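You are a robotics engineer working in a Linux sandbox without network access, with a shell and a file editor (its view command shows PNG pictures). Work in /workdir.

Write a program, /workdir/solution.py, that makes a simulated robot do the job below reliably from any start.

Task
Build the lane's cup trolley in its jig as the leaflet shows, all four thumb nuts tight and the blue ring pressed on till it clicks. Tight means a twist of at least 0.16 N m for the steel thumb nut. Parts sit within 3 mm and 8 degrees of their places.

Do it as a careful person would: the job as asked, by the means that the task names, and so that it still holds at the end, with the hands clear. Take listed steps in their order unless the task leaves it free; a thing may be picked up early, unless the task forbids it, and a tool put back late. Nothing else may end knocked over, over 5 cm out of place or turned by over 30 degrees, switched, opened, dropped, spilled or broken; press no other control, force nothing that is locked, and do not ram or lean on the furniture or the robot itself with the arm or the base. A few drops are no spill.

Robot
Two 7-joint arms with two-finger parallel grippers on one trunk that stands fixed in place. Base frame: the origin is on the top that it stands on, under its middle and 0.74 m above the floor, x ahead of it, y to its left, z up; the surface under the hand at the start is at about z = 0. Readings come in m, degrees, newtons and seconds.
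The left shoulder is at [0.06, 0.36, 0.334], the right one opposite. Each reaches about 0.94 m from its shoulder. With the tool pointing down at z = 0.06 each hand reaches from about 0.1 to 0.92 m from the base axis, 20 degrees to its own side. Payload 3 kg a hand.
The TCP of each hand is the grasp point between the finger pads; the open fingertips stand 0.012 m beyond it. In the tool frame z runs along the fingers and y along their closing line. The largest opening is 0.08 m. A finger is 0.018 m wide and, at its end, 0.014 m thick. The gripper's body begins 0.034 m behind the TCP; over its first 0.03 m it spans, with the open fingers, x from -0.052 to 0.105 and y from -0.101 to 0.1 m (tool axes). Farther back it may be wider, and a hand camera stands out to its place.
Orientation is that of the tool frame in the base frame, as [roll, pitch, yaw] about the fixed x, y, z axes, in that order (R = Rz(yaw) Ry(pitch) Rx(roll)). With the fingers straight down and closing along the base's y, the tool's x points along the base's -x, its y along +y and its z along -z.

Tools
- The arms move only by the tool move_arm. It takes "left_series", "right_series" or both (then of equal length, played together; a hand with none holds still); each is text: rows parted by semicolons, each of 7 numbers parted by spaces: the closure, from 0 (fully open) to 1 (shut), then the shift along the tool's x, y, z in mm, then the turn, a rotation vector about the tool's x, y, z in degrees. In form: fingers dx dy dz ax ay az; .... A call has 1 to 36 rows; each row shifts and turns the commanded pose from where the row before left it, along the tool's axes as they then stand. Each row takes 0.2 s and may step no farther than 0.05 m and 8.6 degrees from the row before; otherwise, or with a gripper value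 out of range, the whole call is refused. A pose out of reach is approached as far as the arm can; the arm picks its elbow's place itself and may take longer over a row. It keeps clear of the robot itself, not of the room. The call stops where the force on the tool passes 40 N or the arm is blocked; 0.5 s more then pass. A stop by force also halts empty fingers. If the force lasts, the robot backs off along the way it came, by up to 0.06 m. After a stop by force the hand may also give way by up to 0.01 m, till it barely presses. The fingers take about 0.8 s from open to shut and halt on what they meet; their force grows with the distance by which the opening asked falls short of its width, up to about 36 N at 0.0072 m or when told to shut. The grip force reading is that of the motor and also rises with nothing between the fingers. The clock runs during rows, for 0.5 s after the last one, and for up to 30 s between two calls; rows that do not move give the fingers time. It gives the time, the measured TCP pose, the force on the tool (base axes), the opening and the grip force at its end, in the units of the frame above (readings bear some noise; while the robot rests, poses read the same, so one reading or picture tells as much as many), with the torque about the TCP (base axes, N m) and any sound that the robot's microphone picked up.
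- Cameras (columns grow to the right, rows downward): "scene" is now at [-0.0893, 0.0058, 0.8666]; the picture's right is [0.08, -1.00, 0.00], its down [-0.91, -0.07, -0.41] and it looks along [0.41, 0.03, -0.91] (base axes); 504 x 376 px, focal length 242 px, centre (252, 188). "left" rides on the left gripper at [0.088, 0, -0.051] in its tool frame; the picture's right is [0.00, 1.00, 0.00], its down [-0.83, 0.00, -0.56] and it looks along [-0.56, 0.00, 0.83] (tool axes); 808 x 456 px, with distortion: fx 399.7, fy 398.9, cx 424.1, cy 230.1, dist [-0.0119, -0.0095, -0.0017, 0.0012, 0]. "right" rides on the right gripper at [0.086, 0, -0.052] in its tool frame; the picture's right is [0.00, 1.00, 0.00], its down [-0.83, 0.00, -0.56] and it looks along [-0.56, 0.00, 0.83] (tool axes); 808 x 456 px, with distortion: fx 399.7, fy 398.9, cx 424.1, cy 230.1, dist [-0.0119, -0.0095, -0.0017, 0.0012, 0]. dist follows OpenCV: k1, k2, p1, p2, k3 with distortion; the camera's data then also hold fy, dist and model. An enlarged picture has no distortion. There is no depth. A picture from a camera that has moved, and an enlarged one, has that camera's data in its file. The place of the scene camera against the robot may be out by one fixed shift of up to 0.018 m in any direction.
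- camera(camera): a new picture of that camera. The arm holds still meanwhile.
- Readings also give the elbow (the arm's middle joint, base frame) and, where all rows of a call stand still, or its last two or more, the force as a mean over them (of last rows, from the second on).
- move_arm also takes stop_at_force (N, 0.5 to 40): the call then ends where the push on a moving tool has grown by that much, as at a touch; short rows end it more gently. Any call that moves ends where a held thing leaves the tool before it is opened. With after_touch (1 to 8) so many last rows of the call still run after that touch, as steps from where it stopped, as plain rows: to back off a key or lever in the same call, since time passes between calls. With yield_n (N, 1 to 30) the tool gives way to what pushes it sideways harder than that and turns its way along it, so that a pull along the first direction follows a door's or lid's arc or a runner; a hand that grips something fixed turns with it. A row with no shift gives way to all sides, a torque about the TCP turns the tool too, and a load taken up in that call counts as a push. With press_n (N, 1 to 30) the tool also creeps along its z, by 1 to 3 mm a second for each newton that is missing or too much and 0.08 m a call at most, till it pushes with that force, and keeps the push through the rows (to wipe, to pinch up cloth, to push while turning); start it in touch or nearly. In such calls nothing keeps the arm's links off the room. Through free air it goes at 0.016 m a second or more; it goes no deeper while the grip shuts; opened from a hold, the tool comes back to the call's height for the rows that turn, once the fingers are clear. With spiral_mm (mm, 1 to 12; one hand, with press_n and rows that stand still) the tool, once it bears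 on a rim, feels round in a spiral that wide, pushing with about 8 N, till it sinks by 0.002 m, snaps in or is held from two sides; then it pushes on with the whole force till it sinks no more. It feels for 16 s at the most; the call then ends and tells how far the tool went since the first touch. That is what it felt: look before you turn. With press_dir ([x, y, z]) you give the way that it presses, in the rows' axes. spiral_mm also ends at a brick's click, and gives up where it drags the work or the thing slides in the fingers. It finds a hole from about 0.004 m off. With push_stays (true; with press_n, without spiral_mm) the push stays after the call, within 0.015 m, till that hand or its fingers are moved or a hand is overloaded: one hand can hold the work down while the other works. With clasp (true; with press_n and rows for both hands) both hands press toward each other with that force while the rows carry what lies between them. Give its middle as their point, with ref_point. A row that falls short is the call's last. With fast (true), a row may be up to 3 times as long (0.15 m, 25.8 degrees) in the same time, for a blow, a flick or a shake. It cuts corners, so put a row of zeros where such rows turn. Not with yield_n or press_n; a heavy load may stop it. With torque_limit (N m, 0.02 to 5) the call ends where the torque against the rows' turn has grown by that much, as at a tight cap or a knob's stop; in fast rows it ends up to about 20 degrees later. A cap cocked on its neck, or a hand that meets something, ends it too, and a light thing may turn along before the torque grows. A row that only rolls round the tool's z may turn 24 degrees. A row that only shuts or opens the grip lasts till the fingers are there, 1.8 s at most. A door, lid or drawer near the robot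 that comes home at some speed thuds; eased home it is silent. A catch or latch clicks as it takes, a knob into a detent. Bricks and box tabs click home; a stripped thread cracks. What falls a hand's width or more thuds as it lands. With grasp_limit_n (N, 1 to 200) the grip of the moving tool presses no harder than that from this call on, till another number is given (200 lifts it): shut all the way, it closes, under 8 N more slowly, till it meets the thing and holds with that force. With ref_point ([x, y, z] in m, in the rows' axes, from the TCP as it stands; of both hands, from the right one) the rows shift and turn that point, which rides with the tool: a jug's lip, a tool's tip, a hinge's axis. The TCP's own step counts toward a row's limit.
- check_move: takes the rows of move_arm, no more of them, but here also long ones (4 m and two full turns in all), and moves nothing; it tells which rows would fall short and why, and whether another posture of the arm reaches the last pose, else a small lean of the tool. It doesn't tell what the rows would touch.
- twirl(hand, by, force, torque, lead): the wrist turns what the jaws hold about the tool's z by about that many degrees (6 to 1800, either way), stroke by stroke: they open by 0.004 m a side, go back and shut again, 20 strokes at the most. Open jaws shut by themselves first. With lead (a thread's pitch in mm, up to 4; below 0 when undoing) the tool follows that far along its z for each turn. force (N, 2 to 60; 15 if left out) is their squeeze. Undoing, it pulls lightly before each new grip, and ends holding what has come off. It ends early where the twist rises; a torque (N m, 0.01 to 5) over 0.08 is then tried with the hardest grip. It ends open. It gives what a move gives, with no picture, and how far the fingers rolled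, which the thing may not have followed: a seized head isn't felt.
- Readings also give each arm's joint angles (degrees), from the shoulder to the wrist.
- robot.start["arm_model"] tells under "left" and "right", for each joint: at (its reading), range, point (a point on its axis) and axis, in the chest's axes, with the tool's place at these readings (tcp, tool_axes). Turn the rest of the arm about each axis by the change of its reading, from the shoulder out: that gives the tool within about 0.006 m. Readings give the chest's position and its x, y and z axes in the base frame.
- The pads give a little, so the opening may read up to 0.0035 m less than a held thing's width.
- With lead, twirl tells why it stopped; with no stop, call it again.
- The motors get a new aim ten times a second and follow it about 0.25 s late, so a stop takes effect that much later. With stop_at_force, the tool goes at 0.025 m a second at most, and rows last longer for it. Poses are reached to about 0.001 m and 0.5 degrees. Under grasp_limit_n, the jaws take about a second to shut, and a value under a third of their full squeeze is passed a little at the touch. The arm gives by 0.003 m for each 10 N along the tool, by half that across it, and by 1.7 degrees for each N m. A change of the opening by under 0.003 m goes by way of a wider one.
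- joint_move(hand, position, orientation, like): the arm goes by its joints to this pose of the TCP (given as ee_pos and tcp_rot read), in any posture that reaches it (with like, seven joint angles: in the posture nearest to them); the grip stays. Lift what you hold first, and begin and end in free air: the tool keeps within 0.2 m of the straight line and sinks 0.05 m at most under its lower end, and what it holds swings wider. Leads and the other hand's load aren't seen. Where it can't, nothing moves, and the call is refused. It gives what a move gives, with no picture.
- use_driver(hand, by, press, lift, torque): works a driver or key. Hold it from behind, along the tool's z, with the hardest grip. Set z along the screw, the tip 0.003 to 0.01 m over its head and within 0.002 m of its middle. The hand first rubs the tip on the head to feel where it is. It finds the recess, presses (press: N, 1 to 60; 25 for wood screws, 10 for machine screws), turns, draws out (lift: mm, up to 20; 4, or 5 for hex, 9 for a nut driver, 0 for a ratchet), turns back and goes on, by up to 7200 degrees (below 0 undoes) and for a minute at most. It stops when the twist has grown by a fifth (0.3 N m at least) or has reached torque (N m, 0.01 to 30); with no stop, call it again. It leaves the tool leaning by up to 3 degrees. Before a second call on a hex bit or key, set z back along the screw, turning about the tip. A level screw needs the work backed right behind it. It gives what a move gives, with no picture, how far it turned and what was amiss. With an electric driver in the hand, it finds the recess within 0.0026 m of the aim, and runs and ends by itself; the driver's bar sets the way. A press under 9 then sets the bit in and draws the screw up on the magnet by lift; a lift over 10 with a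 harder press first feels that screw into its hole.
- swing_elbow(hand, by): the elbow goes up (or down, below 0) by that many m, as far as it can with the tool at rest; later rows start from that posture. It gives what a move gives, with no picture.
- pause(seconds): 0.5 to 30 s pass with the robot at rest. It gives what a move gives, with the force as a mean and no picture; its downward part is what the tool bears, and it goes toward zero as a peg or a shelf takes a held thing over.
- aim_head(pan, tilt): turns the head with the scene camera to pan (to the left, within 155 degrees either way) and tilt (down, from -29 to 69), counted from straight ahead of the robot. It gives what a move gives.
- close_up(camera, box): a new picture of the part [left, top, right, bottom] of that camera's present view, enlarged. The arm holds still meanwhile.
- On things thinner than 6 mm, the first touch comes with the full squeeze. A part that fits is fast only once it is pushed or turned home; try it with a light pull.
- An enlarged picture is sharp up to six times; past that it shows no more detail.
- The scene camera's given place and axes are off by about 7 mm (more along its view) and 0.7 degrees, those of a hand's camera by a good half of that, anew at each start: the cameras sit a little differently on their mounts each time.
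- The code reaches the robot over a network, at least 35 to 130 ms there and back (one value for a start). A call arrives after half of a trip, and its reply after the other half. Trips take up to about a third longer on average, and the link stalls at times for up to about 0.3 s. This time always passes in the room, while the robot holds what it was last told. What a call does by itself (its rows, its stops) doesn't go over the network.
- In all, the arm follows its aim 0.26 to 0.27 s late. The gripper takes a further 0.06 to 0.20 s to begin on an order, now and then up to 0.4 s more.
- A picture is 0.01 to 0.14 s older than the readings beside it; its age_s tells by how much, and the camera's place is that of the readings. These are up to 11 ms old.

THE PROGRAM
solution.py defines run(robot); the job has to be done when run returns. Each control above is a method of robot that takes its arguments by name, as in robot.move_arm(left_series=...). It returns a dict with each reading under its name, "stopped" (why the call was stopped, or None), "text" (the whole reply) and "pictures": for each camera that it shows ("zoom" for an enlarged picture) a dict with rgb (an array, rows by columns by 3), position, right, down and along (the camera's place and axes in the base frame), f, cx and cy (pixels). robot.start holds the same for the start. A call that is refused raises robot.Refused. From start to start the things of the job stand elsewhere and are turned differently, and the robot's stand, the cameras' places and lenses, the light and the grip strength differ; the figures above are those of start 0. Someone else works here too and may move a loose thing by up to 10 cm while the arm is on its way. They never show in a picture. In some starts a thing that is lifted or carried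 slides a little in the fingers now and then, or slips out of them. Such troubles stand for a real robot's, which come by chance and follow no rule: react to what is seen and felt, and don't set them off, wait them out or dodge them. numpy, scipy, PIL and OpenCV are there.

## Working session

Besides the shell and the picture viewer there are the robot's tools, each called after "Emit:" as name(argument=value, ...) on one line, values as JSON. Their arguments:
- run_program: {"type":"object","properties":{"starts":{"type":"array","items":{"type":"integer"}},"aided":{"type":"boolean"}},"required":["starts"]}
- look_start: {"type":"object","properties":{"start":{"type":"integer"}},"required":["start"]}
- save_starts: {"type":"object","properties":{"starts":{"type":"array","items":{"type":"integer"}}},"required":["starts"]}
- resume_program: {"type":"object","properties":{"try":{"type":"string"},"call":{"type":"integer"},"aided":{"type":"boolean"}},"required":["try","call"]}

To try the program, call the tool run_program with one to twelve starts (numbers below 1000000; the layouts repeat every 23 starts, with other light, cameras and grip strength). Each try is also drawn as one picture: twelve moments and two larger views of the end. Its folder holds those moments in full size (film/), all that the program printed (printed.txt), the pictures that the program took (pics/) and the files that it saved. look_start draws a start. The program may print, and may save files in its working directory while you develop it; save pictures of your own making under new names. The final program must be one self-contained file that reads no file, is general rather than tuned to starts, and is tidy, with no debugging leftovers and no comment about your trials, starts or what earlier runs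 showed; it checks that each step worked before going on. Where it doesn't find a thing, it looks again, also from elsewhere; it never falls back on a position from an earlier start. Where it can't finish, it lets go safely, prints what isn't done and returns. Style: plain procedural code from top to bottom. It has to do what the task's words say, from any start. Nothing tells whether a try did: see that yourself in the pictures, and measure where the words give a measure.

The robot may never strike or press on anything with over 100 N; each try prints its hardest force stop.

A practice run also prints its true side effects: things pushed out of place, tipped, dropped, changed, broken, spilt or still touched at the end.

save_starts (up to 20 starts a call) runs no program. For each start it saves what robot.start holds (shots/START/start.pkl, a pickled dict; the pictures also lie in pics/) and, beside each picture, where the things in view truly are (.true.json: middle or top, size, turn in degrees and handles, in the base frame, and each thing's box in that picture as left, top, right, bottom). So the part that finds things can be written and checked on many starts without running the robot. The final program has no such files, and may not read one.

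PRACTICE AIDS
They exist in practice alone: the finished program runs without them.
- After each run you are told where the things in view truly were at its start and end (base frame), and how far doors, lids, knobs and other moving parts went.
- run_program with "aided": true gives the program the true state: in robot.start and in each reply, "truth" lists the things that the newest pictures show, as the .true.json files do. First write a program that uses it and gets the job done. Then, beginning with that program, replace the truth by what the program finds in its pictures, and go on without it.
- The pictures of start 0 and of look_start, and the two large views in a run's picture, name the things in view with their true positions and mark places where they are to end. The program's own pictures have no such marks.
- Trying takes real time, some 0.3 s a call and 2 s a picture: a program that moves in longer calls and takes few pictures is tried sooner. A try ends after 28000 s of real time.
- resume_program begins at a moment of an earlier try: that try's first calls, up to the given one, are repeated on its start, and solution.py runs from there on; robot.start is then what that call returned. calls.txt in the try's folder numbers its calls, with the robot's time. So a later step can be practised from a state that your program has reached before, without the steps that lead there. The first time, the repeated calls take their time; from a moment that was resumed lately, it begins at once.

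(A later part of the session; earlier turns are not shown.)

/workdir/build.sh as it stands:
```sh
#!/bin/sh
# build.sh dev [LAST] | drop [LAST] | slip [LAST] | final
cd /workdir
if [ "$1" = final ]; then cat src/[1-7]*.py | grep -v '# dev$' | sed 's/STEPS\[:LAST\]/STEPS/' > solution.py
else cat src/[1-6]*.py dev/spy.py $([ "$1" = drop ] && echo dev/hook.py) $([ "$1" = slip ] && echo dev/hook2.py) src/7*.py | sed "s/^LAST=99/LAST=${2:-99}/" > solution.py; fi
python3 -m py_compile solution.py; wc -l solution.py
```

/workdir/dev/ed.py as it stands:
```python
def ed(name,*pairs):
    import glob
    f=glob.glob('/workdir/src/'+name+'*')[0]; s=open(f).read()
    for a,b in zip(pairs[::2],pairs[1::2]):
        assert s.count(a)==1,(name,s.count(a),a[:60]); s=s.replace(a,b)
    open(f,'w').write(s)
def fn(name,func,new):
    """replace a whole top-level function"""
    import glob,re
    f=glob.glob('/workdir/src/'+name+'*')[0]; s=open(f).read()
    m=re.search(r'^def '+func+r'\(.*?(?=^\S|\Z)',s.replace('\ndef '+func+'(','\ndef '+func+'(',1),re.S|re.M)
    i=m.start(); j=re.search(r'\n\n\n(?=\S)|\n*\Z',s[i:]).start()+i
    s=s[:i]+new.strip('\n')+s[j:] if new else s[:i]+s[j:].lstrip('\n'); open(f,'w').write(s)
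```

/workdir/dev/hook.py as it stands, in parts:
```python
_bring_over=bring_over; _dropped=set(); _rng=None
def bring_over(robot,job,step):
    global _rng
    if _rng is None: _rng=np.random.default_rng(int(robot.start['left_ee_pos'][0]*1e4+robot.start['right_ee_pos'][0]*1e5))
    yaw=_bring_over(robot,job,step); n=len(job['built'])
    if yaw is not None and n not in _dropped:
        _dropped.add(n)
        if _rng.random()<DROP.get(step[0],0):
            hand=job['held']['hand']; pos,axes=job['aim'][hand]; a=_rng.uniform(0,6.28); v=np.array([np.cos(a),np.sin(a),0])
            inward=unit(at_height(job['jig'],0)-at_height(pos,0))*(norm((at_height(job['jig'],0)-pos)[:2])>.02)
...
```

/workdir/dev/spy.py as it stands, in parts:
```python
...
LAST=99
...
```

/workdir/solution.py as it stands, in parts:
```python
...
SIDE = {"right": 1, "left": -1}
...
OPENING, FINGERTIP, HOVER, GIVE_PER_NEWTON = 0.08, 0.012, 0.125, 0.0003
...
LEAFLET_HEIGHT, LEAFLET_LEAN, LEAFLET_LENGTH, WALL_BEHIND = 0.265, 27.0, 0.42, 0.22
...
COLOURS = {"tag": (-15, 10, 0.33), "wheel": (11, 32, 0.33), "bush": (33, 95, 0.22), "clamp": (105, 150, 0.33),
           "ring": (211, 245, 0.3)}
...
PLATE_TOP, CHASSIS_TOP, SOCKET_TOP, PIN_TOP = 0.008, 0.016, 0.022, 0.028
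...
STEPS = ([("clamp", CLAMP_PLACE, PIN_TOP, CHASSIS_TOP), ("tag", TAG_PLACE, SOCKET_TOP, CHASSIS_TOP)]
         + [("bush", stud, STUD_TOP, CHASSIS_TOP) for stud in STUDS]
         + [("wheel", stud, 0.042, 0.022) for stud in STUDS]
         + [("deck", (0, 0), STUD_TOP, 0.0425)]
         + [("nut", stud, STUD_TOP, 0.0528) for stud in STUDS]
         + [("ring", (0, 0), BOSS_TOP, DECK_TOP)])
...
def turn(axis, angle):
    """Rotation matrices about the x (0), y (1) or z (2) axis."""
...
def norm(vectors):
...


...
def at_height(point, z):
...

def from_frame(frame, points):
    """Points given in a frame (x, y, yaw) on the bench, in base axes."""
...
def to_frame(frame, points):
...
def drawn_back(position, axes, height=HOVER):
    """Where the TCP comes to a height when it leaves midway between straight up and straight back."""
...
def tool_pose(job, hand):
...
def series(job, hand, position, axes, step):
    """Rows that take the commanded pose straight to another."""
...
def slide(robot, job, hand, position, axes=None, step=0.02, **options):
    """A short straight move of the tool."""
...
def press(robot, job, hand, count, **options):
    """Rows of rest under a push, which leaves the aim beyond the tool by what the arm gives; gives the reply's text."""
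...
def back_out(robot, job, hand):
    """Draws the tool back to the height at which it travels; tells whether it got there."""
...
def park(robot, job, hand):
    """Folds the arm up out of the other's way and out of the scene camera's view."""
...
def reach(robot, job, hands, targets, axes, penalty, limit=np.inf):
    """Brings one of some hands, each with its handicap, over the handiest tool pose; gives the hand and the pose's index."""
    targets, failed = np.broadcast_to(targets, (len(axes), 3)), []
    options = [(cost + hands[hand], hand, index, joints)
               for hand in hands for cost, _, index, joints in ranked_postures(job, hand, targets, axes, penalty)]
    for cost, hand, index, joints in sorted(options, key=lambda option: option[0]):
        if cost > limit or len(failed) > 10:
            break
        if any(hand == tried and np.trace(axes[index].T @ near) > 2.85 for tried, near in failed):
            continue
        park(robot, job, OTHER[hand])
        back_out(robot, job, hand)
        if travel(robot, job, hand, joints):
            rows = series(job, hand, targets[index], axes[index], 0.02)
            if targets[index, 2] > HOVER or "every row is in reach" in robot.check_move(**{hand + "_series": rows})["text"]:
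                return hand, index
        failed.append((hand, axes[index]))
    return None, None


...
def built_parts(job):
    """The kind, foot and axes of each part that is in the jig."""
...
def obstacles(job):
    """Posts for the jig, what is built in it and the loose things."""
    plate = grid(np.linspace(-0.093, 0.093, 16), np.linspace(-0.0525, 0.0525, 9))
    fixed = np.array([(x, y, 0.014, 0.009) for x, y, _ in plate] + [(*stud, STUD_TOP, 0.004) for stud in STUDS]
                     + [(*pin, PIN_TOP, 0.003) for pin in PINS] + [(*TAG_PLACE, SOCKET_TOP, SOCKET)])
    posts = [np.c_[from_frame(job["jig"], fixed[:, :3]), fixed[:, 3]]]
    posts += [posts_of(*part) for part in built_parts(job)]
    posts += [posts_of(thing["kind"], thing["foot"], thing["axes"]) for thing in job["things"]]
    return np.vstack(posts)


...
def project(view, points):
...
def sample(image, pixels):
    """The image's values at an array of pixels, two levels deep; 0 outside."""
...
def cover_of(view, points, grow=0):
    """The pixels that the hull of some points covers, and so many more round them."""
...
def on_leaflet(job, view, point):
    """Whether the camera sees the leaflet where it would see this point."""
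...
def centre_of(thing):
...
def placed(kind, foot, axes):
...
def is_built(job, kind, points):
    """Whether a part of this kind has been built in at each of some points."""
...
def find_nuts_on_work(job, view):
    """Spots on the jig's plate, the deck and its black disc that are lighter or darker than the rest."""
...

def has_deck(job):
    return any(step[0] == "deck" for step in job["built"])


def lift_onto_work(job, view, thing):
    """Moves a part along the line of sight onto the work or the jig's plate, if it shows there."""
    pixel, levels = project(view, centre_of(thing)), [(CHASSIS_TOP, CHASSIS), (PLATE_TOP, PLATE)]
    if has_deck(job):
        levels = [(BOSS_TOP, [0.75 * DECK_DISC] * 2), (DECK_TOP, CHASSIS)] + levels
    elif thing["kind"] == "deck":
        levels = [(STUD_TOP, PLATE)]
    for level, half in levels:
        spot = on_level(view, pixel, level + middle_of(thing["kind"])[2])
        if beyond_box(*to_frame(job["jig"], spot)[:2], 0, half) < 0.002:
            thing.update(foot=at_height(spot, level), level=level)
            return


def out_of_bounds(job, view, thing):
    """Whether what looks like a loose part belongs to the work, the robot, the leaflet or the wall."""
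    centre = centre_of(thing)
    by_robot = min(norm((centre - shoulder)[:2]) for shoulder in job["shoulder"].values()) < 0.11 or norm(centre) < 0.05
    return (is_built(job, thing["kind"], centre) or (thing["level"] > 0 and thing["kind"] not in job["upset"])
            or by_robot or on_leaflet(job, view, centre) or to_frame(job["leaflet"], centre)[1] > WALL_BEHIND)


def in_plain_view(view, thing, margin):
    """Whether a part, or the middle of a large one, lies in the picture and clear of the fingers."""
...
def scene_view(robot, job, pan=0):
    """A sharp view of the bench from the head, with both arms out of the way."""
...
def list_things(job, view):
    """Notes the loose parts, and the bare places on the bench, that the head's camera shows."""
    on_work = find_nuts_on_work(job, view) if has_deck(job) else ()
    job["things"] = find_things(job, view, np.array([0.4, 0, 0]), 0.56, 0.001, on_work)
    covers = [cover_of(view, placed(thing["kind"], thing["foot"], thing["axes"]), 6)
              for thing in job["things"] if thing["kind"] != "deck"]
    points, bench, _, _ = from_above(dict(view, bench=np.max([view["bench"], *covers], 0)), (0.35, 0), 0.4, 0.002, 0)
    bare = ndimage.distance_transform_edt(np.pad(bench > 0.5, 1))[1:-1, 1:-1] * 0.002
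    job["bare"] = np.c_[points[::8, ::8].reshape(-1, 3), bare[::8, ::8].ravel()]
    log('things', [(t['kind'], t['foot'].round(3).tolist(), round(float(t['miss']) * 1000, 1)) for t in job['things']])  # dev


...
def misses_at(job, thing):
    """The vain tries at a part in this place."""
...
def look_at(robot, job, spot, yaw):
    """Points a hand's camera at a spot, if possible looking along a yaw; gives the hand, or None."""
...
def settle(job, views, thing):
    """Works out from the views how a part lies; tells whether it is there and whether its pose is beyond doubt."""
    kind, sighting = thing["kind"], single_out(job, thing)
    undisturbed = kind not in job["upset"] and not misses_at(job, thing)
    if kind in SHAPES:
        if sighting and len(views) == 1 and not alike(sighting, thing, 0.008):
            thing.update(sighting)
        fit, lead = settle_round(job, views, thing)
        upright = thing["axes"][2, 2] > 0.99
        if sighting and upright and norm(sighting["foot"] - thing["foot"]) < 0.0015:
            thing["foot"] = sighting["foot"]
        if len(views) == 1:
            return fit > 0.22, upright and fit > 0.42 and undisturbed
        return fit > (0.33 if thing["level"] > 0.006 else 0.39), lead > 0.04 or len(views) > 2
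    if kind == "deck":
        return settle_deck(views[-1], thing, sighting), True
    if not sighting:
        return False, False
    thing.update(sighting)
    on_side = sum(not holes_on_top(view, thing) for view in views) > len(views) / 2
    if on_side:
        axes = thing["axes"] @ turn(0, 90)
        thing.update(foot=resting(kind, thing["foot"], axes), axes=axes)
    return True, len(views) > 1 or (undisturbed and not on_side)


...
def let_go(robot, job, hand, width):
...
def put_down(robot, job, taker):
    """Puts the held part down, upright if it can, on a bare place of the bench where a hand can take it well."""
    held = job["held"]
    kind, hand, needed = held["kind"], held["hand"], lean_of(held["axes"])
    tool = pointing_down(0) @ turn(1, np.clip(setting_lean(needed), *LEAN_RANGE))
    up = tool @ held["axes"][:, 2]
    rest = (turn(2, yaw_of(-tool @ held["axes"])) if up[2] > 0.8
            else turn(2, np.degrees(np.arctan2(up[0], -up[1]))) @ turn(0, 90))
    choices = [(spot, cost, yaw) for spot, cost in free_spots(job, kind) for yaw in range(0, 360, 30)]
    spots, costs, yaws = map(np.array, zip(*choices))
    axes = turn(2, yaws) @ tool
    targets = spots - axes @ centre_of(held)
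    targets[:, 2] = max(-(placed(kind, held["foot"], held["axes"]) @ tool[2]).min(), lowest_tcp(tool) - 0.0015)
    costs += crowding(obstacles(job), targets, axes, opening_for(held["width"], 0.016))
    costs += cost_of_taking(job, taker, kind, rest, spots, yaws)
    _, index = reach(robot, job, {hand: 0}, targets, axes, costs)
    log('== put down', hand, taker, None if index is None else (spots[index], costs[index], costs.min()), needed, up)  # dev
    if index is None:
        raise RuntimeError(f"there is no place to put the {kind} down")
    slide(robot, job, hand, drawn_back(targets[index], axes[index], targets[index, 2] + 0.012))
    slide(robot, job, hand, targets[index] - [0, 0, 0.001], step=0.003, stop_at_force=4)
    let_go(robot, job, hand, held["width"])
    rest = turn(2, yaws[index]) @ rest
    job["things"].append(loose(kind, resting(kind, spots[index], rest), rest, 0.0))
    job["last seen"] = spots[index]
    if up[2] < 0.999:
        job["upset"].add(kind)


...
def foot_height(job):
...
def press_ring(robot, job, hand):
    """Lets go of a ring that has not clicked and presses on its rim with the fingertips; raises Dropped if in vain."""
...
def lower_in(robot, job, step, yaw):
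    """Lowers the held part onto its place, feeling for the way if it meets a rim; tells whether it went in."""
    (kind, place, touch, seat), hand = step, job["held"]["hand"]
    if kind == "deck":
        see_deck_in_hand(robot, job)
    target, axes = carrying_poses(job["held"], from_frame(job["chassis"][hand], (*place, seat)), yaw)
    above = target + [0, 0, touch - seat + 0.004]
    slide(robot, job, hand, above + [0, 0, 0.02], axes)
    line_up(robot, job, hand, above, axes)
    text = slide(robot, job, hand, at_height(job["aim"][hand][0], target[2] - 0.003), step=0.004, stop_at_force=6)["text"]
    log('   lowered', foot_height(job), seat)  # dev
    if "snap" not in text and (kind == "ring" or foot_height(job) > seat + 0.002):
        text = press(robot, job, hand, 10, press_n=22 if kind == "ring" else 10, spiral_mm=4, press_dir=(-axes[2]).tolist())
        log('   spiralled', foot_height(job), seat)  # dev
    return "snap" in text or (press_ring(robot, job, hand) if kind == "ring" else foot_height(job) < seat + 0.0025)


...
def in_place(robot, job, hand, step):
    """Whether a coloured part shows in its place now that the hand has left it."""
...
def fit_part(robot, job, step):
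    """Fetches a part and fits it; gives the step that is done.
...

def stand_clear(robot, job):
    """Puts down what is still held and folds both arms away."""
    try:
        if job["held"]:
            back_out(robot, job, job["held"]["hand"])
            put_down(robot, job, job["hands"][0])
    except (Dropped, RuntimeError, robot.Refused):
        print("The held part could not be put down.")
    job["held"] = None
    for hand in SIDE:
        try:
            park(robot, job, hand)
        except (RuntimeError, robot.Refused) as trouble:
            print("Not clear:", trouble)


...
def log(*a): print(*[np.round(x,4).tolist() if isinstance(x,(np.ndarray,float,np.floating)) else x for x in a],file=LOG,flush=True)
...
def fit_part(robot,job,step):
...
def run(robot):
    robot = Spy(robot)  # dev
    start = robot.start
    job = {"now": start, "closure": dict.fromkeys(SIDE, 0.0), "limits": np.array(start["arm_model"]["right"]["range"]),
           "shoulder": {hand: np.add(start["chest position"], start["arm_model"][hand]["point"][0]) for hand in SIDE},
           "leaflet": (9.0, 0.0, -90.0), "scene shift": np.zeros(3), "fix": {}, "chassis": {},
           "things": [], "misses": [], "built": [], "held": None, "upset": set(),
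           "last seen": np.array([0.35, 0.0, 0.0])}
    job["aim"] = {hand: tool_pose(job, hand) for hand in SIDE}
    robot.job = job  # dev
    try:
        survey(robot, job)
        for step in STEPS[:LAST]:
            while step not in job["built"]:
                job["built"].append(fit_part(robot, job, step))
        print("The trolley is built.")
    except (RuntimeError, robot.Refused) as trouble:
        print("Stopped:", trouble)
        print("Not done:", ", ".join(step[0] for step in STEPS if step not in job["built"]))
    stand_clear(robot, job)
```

```bash
cd /workdir; cat > /tmp/e.py <<'EOF'
exec(open('dev/ed.py').read())
ed('45','''def has_deck(job):
    return any(step[0] == "deck" for step in job["built"])
''','''def wanted(job, kind):
    """Whether a part of this kind has yet to go in."""
    return any(step[0] == kind and step not in job["built"] for step in STEPS)
''',
'    if has_deck(job):\n        levels = [(BOSS','    if not wanted(job, "deck"):\n        levels = [(BOSS',
'''    return (is_built(job, thing["kind"], centre) or (thing["level"] > 0 and thing["kind"] not in job["upset"])
            or by_robot or on_leaflet(job, view, centre) or to_frame(job["leaflet"], centre)[1] > WALL_BEHIND)''',
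'''    of_work = is_built(job, kind, centre) or not wanted(job, kind) or (thing["level"] > 0 and kind not in job["upset"])
    return of_work or by_robot or on_leaflet(job, view, centre) or to_frame(job["leaflet"], centre)[1] > WALL_BEHIND''',
'''    centre = centre_of(thing)
    by_robot''','''    kind, centre = thing["kind"], centre_of(thing)
    by_robot''')
ed('50','on_work = find_nuts_on_work(job, view) if has_deck(job) else ()','on_work = () if wanted(job, "deck") else find_nuts_on_work(job, view)')
ed('30','''for thing in job["things"]]
    return np.vstack(posts)''','''for thing in job["things"]
              if wanted(job, thing["kind"])]
    return np.vstack(posts)''')
ed('55','''        return fit > (0.33 if thing["level"] > 0.006 else 0.39), lead > 0.04 or len(views) > 2''',
'''        least = 0.27 if sighting and kind in COLOURS else 0.33 if thing["level"] > 0.006 else 0.39
        return fit > least - 0.02 * len(misses_at(job, thing)), lead > 0.04 or len(views) > 2''')
ed('60','''    return "snap" in text or (press_ring(robot, job, hand) if kind == "ring" else foot_height(job) < seat + 0.0025)''',
'''    if kind == "ring":
        return "snap" in text or press_ring(robot, job, hand)
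    if kind == "nut":
        return foot_height(job) < touch + (0.002 if "held from two sides" in text else -0.0015)
    return foot_height(job) < seat + 0.0025''',
'''feeling for the way if it meets a rim; tells whether it went in."""''','''feeling for the way if it meets a rim; tells whether it went in.

    A nut counts as in once it is on its stud: its thread may have caught, and pulling would lift the chassis.
    """''')
fn('60','stand_clear','''
def redo_knocked_out(robot, job):
    """Fits the tag and the clamp anew if something that fell has knocked them out of their places."""
    hand = look_at(robot, job, at_height(job["jig"], CHASSIS_TOP), job["jig"][2] + 90)
    for step in [step for step in STEPS[:2] if hand and not in_place(robot, job, hand, step)]:
        job["built"].remove(step)
        job["upset"].add(step[0])
        list_things(job, scene_view(robot, job))
        job["built"].append(fit_part(robot, job, step))


def stand_clear(robot, job):
    """Puts down what is still held, right under the hand if there is no better place, and folds both arms away."""
    if job["held"]:
        hand = job["held"]["hand"]
        try:
            back_out(robot, job, hand)
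            put_down(robot, job, hand)
        except (Dropped, RuntimeError, robot.Refused):
            job["held"] = None
            slide(robot, job, hand, at_height(job["aim"][hand][0], FINGERTIP), step=0.03, stop_at_force=4)
    for hand in sorted(SIDE, key=lambda hand: -tool_pose(job, hand)[0][0]):
        try:
            let_go(robot, job, hand, job["now"][hand + "_grip_width"])
            park(robot, job, hand)
        except (RuntimeError, robot.Refused) as trouble:
            print("Not clear:", trouble)
''')
ed('70','''        for step in STEPS[:LAST]:
''','''        for step in STEPS[:LAST]:
            if step[0] == "deck" and job["upset"]:
                redo_knocked_out(robot, job)
''','    except (RuntimeError, robot.Refused) as trouble:','    except Exception as trouble:')
ed('55','''    spots, costs, yaws = map(np.array, zip(*choices))''','''    if not choices:
        raise RuntimeError(f"there is no room for the {kind} on the bench")
    spots, costs, yaws = map(np.array, zip(*choices))''')
EOF
python3 /tmp/e.py; grep -n has_deck src/* dev/*.py | head; cat dev/spy.py; ./build.sh final; awk 'length>120{n++} length>125{m++} END{print n,m}' solution.py
```

```text
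LOG=open('log.txt','w')
LAST=99
def log(*a): print(*[np.round(x,4).tolist() if isinstance(x,(np.ndarray,float,np.floating)) else x for x in a],file=LOG,flush=True)
NAMES={'belt clamp':'clamp','sensor tag':'tag','brass bush':'bush','guide wheel':'wheel','trolley deck':'deck','steel thumb nut':'nut','cup ring':'ring'}
class Spy:
    def __init__(s,r): s.r=r; s.Refused=r.Refused; s.start=r.start; s.n=0; s.now=r.start; s.rec=[]
    def __getattr__(s,n):
        f=getattr(s.r,n)
        def g(**k):
            try: r=f(**k)
            except s.r.Refused as e:
                log('REFUSED',n,str(e)[:200]); raise
            s.n+=1
            hs=[h for h in SIDE if h+'_series' in k or k.get('hand')==h]
            if 'left_ee_pos' in r: s.now=r
            if n in('move_arm','joint_move'):
                h=hs[0]
                extra=[l[:230] for l in r['text'].split('\n') if l.strip() and not l.startswith(('t:','left_','right_','chest','head','left joints','right joints'))]
                log(f'  #{s.n}',n[0],r['t'],h[0],r[h+'_ee_pos'],r[h+'_tcp_rot'],'F',r[h+'_force'],'T',r[h+'_torque'][2],'w',r[h+'_grip_width'],r[h+'_grasp_force'],[round(x) for x in r[h+'_joint angles']],{a:v for a,v in k.items() if not a.endswith('series')} if n[0]=='m' else '',extra or '')
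            if n=='check_move' and 'every row' not in r['text']: log('  CHECK',r['text'][:500].replace('\n',' '))
            if n=='close_up':
                T=r.get('truth') or []; T=T['things'] if isinstance(T,dict) else T
                c=k['camera']; near=[]
                if c in SIDE:
                    p=np.array(s.now[c+'_ee_pos']); near=[(NAMES.get(t['name'],t['name']),t['centre'],t['yaw'],t['tilt']) for t in T if norm((t['centre']-p)[:2])<0.02]
                log(f'  #{s.n} picture',c,near)
                s.rec.append(dict(n=s.n,cam=c,truth=T,now={a:v for a,v in s.now.items() if a not in('pictures','truth','text')}))
                import pickle; pickle.dump(s.rec,open('rec.pkl','wb'))
            return r
        return g


1703 solution.py
14 2
```

```bash
cd /workdir; cat > /tmp/e.py <<'EOF'
exec(open('dev/ed.py').read())
ed('60','''            let_go(robot, job, hand, job["now"][hand + "_grip_width"])
''','''            if tool_pose(job, hand)[0][2] < HOVER - 0.01:
                let_go(robot, job, hand, job["now"][hand + "_grip_width"])
''')
EOF
python3 /tmp/e.py; ./build.sh final; awk 'length>120{print NR": "$0}' solution.py; python3 - <<'EOF'
import ast,re,collections
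s=open('/workdir/solution.py').read(); t=ast.parse(s)
names=collections.Counter(n.id for n in ast.walk(t) if isinstance(n,ast.Name) and isinstance(n.ctx,ast.Load))
defs=[n.name for n in t.body if isinstance(n,(ast.FunctionDef,ast.ClassDef))]+[x.id for n in t.body if isinstance(n,ast.Assign) for x in ast.walk(n.targets[0]) if isinstance(x,ast.Name)]
print('unused',[d for d in defs if not names[d]])
import builtins
for f in t.body:
    if isinstance(f,ast.FunctionDef):
        st={n.id for n in ast.walk(f) if isinstance(n,ast.Name) and isinstance(n.ctx,ast.Store)}|{a.arg for n in ast.walk(f) if isinstance(n,ast.arguments) for a in n.args+([n.kwarg] if n.kwarg else [])}|{n.name for n in ast.walk(f) if isinstance(n,(ast.FunctionDef,ast.ExceptHandler)) and n is not f}
        ld={n.id for n in ast.walk(f) if isinstance(n,ast.Name) and isinstance(n.ctx,ast.Load)}
        u=st-ld-{'_',None}; m=ld-st-set(defs)-set(dir(builtins))-{'np','cv2','ndimage','least_squares','Rotation'}
        if u or m: print(f.name,'unused',u,'missing',m)
EOF
```

```text
1704 solution.py
216:     outside = np.stack([up * np.sin(lean) - back * np.cos(lean), up - LEAFLET_HEIGHT, np.abs(along) - LEAFLET_LENGTH / 2])
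428:     """Brings one of some hands, each with its handicap, over the handiest tool pose; gives the hand and the pose's index."""
441:             if targets[index, 2] > HOVER or "every row is in reach" in robot.check_move(**{hand + "_series": rows})["text"]:
458:         return np.c_[foot + np.vstack([[0, 0, part["height"]], sheet]) @ axes.T, [part["radius"]] + [0.009] * len(sheet)]
730:         matches.append(sum((plain & (norm(pixels - project(view, rim)) < 1.2)).sum() for view, pixels, _, plain in found))
869:     return np.any([(other == kind) & (norm((foot - points)[..., :2]) < 0.015) for other, foot, _ in built_parts(job)], 0)
903:     return sample(np.float32(0.65 * edges + 0.35 * explained / (contrast + 0.003 * labels.size)), centres - middle + play)
957:             odd[surface] = np.abs(np.log((view["value"][surface] + 0.05) / (np.median(view["value"][surface]) + 0.05))) > 0.17
977:         match = [light[np.abs(far + 0.006) < 0.006].mean() - light[np.abs(far - 0.006) < 0.006].mean() for far in beyond]
1167:     job["things"] = seen + [old for old in unseen if norm(old["foot"] - below) > 0.06 or not in_plain_view(view, old, 15)]
1378:             stuck = slide(robot, job, hand, drawn_back(position, axes, position[2] + 0.008), step=0.004, stop_at_force=12)
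1544:     text = slide(robot, job, hand, at_height(job["aim"][hand][0], target[2] - 0.003), step=0.004, stop_at_force=6)["text"]
1546:         text = press(robot, job, hand, 10, press_n=22 if kind == "ring" else 10, spiral_mm=4, press_dir=(-axes[2]).tolist())
1607:     share = view["colours"][kind][cover_of(view, placed(kind, from_frame(chassis, (*place, seat)), turn(2, chassis[2])))].mean()
unused ['run']
```

```bash
cd /workdir; cat > /tmp/e.py <<'EOF'
exec(open('dev/ed.py').read())
ed('20','''    outside = np.stack([up * np.sin(lean) - back * np.cos(lean), up - LEAFLET_HEIGHT, np.abs(along) - LEAFLET_LENGTH / 2])
''','''    before = up * np.sin(lean) - back * np.cos(lean)
    outside = np.stack([before, up - LEAFLET_HEIGHT, np.abs(along) - LEAFLET_LENGTH / 2])
''')
ed('30','''"""Brings one of some hands, each with its handicap, over the handiest tool pose; gives the hand and the pose's index."""''',
'''"""Brings one of some hands, each with its handicap, over the handiest tool pose; gives it and the pose's index."""''',
'''            rows = series(job, hand, targets[index], axes[index], 0.02)
            if targets[index, 2] > HOVER or "every row is in reach" in robot.check_move(**{hand + "_series": rows})["text"]:
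''','''            descent = {hand + "_series": series(job, hand, targets[index], axes[index], 0.02)}
            if targets[index, 2] > HOVER or "every row is in reach" in robot.check_move(**descent)["text"]:
''',
'''        return np.c_[foot + np.vstack([[0, 0, part["height"]], sheet]) @ axes.T, [part["radius"]] + [0.009] * len(sheet)]
''','''        tops = foot + np.vstack([[0, 0, part["height"]], sheet]) @ axes.T
        return np.c_[tops, [part["radius"]] + [0.009] * len(sheet)]
''')
ed('40','''        matches.append(sum((plain & (norm(pixels - project(view, rim)) < 1.2)).sum() for view, pixels, _, plain in found))
''','''        matches.append(np.sum([plain & (norm(edge - project(view, rim)) < 1.2) for view, edge, _, plain in found]))
''')
ed('45','''    return np.any([(other == kind) & (norm((foot - points)[..., :2]) < 0.015) for other, foot, _ in built_parts(job)], 0)
''','''    return np.any([norm((foot - points)[..., :2]) < 0.015 for other, foot, _ in built_parts(job) if other == kind], 0)
''','''    return sample(np.float32(0.65 * edges + 0.35 * explained / (contrast + 0.003 * labels.size)), centres - middle + play)
''','''    fit = 0.65 * edges + 0.35 * explained / (contrast + 0.003 * labels.size)
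    return sample(np.float32(fit), centres - middle + play)
''','''            odd[surface] = np.abs(np.log((view["value"][surface] + 0.05) / (np.median(view["value"][surface]) + 0.05))) > 0.17
''','''            shades = np.log(view["value"][surface] + 0.05)
            odd[surface] = np.abs(shades - np.median(shades)) > 0.17
''','''        match = [light[np.abs(far + 0.006) < 0.006].mean() - light[np.abs(far - 0.006) < 0.006].mean() for far in beyond]
''','''        match = [light[abs(far + 0.006) < 0.006].mean() - light[abs(far - 0.006) < 0.006].mean() for far in beyond]
''')
ed('50','''    job["things"] = seen + [old for old in unseen if norm(old["foot"] - below) > 0.06 or not in_plain_view(view, old, 15)]
''','''    kept = [old for old in unseen if norm(old["foot"] - below) > 0.06 or not in_plain_view(view, old, 15)]
    job["things"] = seen + kept
''')
ed('55','''            stuck = slide(robot, job, hand, drawn_back(position, axes, position[2] + 0.008), step=0.004, stop_at_force=12)
            if not stuck["stopped"] and back_out(robot, job, hand):
''','''            lifted = drawn_back(position, axes, position[2] + 0.008)
            stuck = slide(robot, job, hand, lifted, step=0.004, stop_at_force=12)["stopped"]
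            if not stuck and back_out(robot, job, hand):
''')
ed('60','''    text = slide(robot, job, hand, at_height(job["aim"][hand][0], target[2] - 0.003), step=0.004, stop_at_force=6)["text"]
''','''    below = at_height(job["aim"][hand][0], target[2] - 0.003)
    text = slide(robot, job, hand, below, step=0.004, stop_at_force=6)["text"]
''','''        text = press(robot, job, hand, 10, press_n=22 if kind == "ring" else 10, spiral_mm=4, press_dir=(-axes[2]).tolist())
''','''        force = 22 if kind == "ring" else 10
        text = press(robot, job, hand, 10, press_n=force, spiral_mm=4, press_dir=(-axes[2]).tolist())
''','''    share = view["colours"][kind][cover_of(view, placed(kind, from_frame(chassis, (*place, seat)), turn(2, chassis[2])))].mean()
''','''    cover = cover_of(view, placed(kind, from_frame(chassis, (*place, seat)), turn(2, chassis[2])))
    share = view["colours"][kind][cover].mean()
''')
EOF
python3 /tmp/e.py; ./build.sh final; awk 'length>120{print NR": "$0}' solution.py; ./build.sh dev; cp -r src dev/src_036
```

```text
1713 solution.py
1771 solution.py
```

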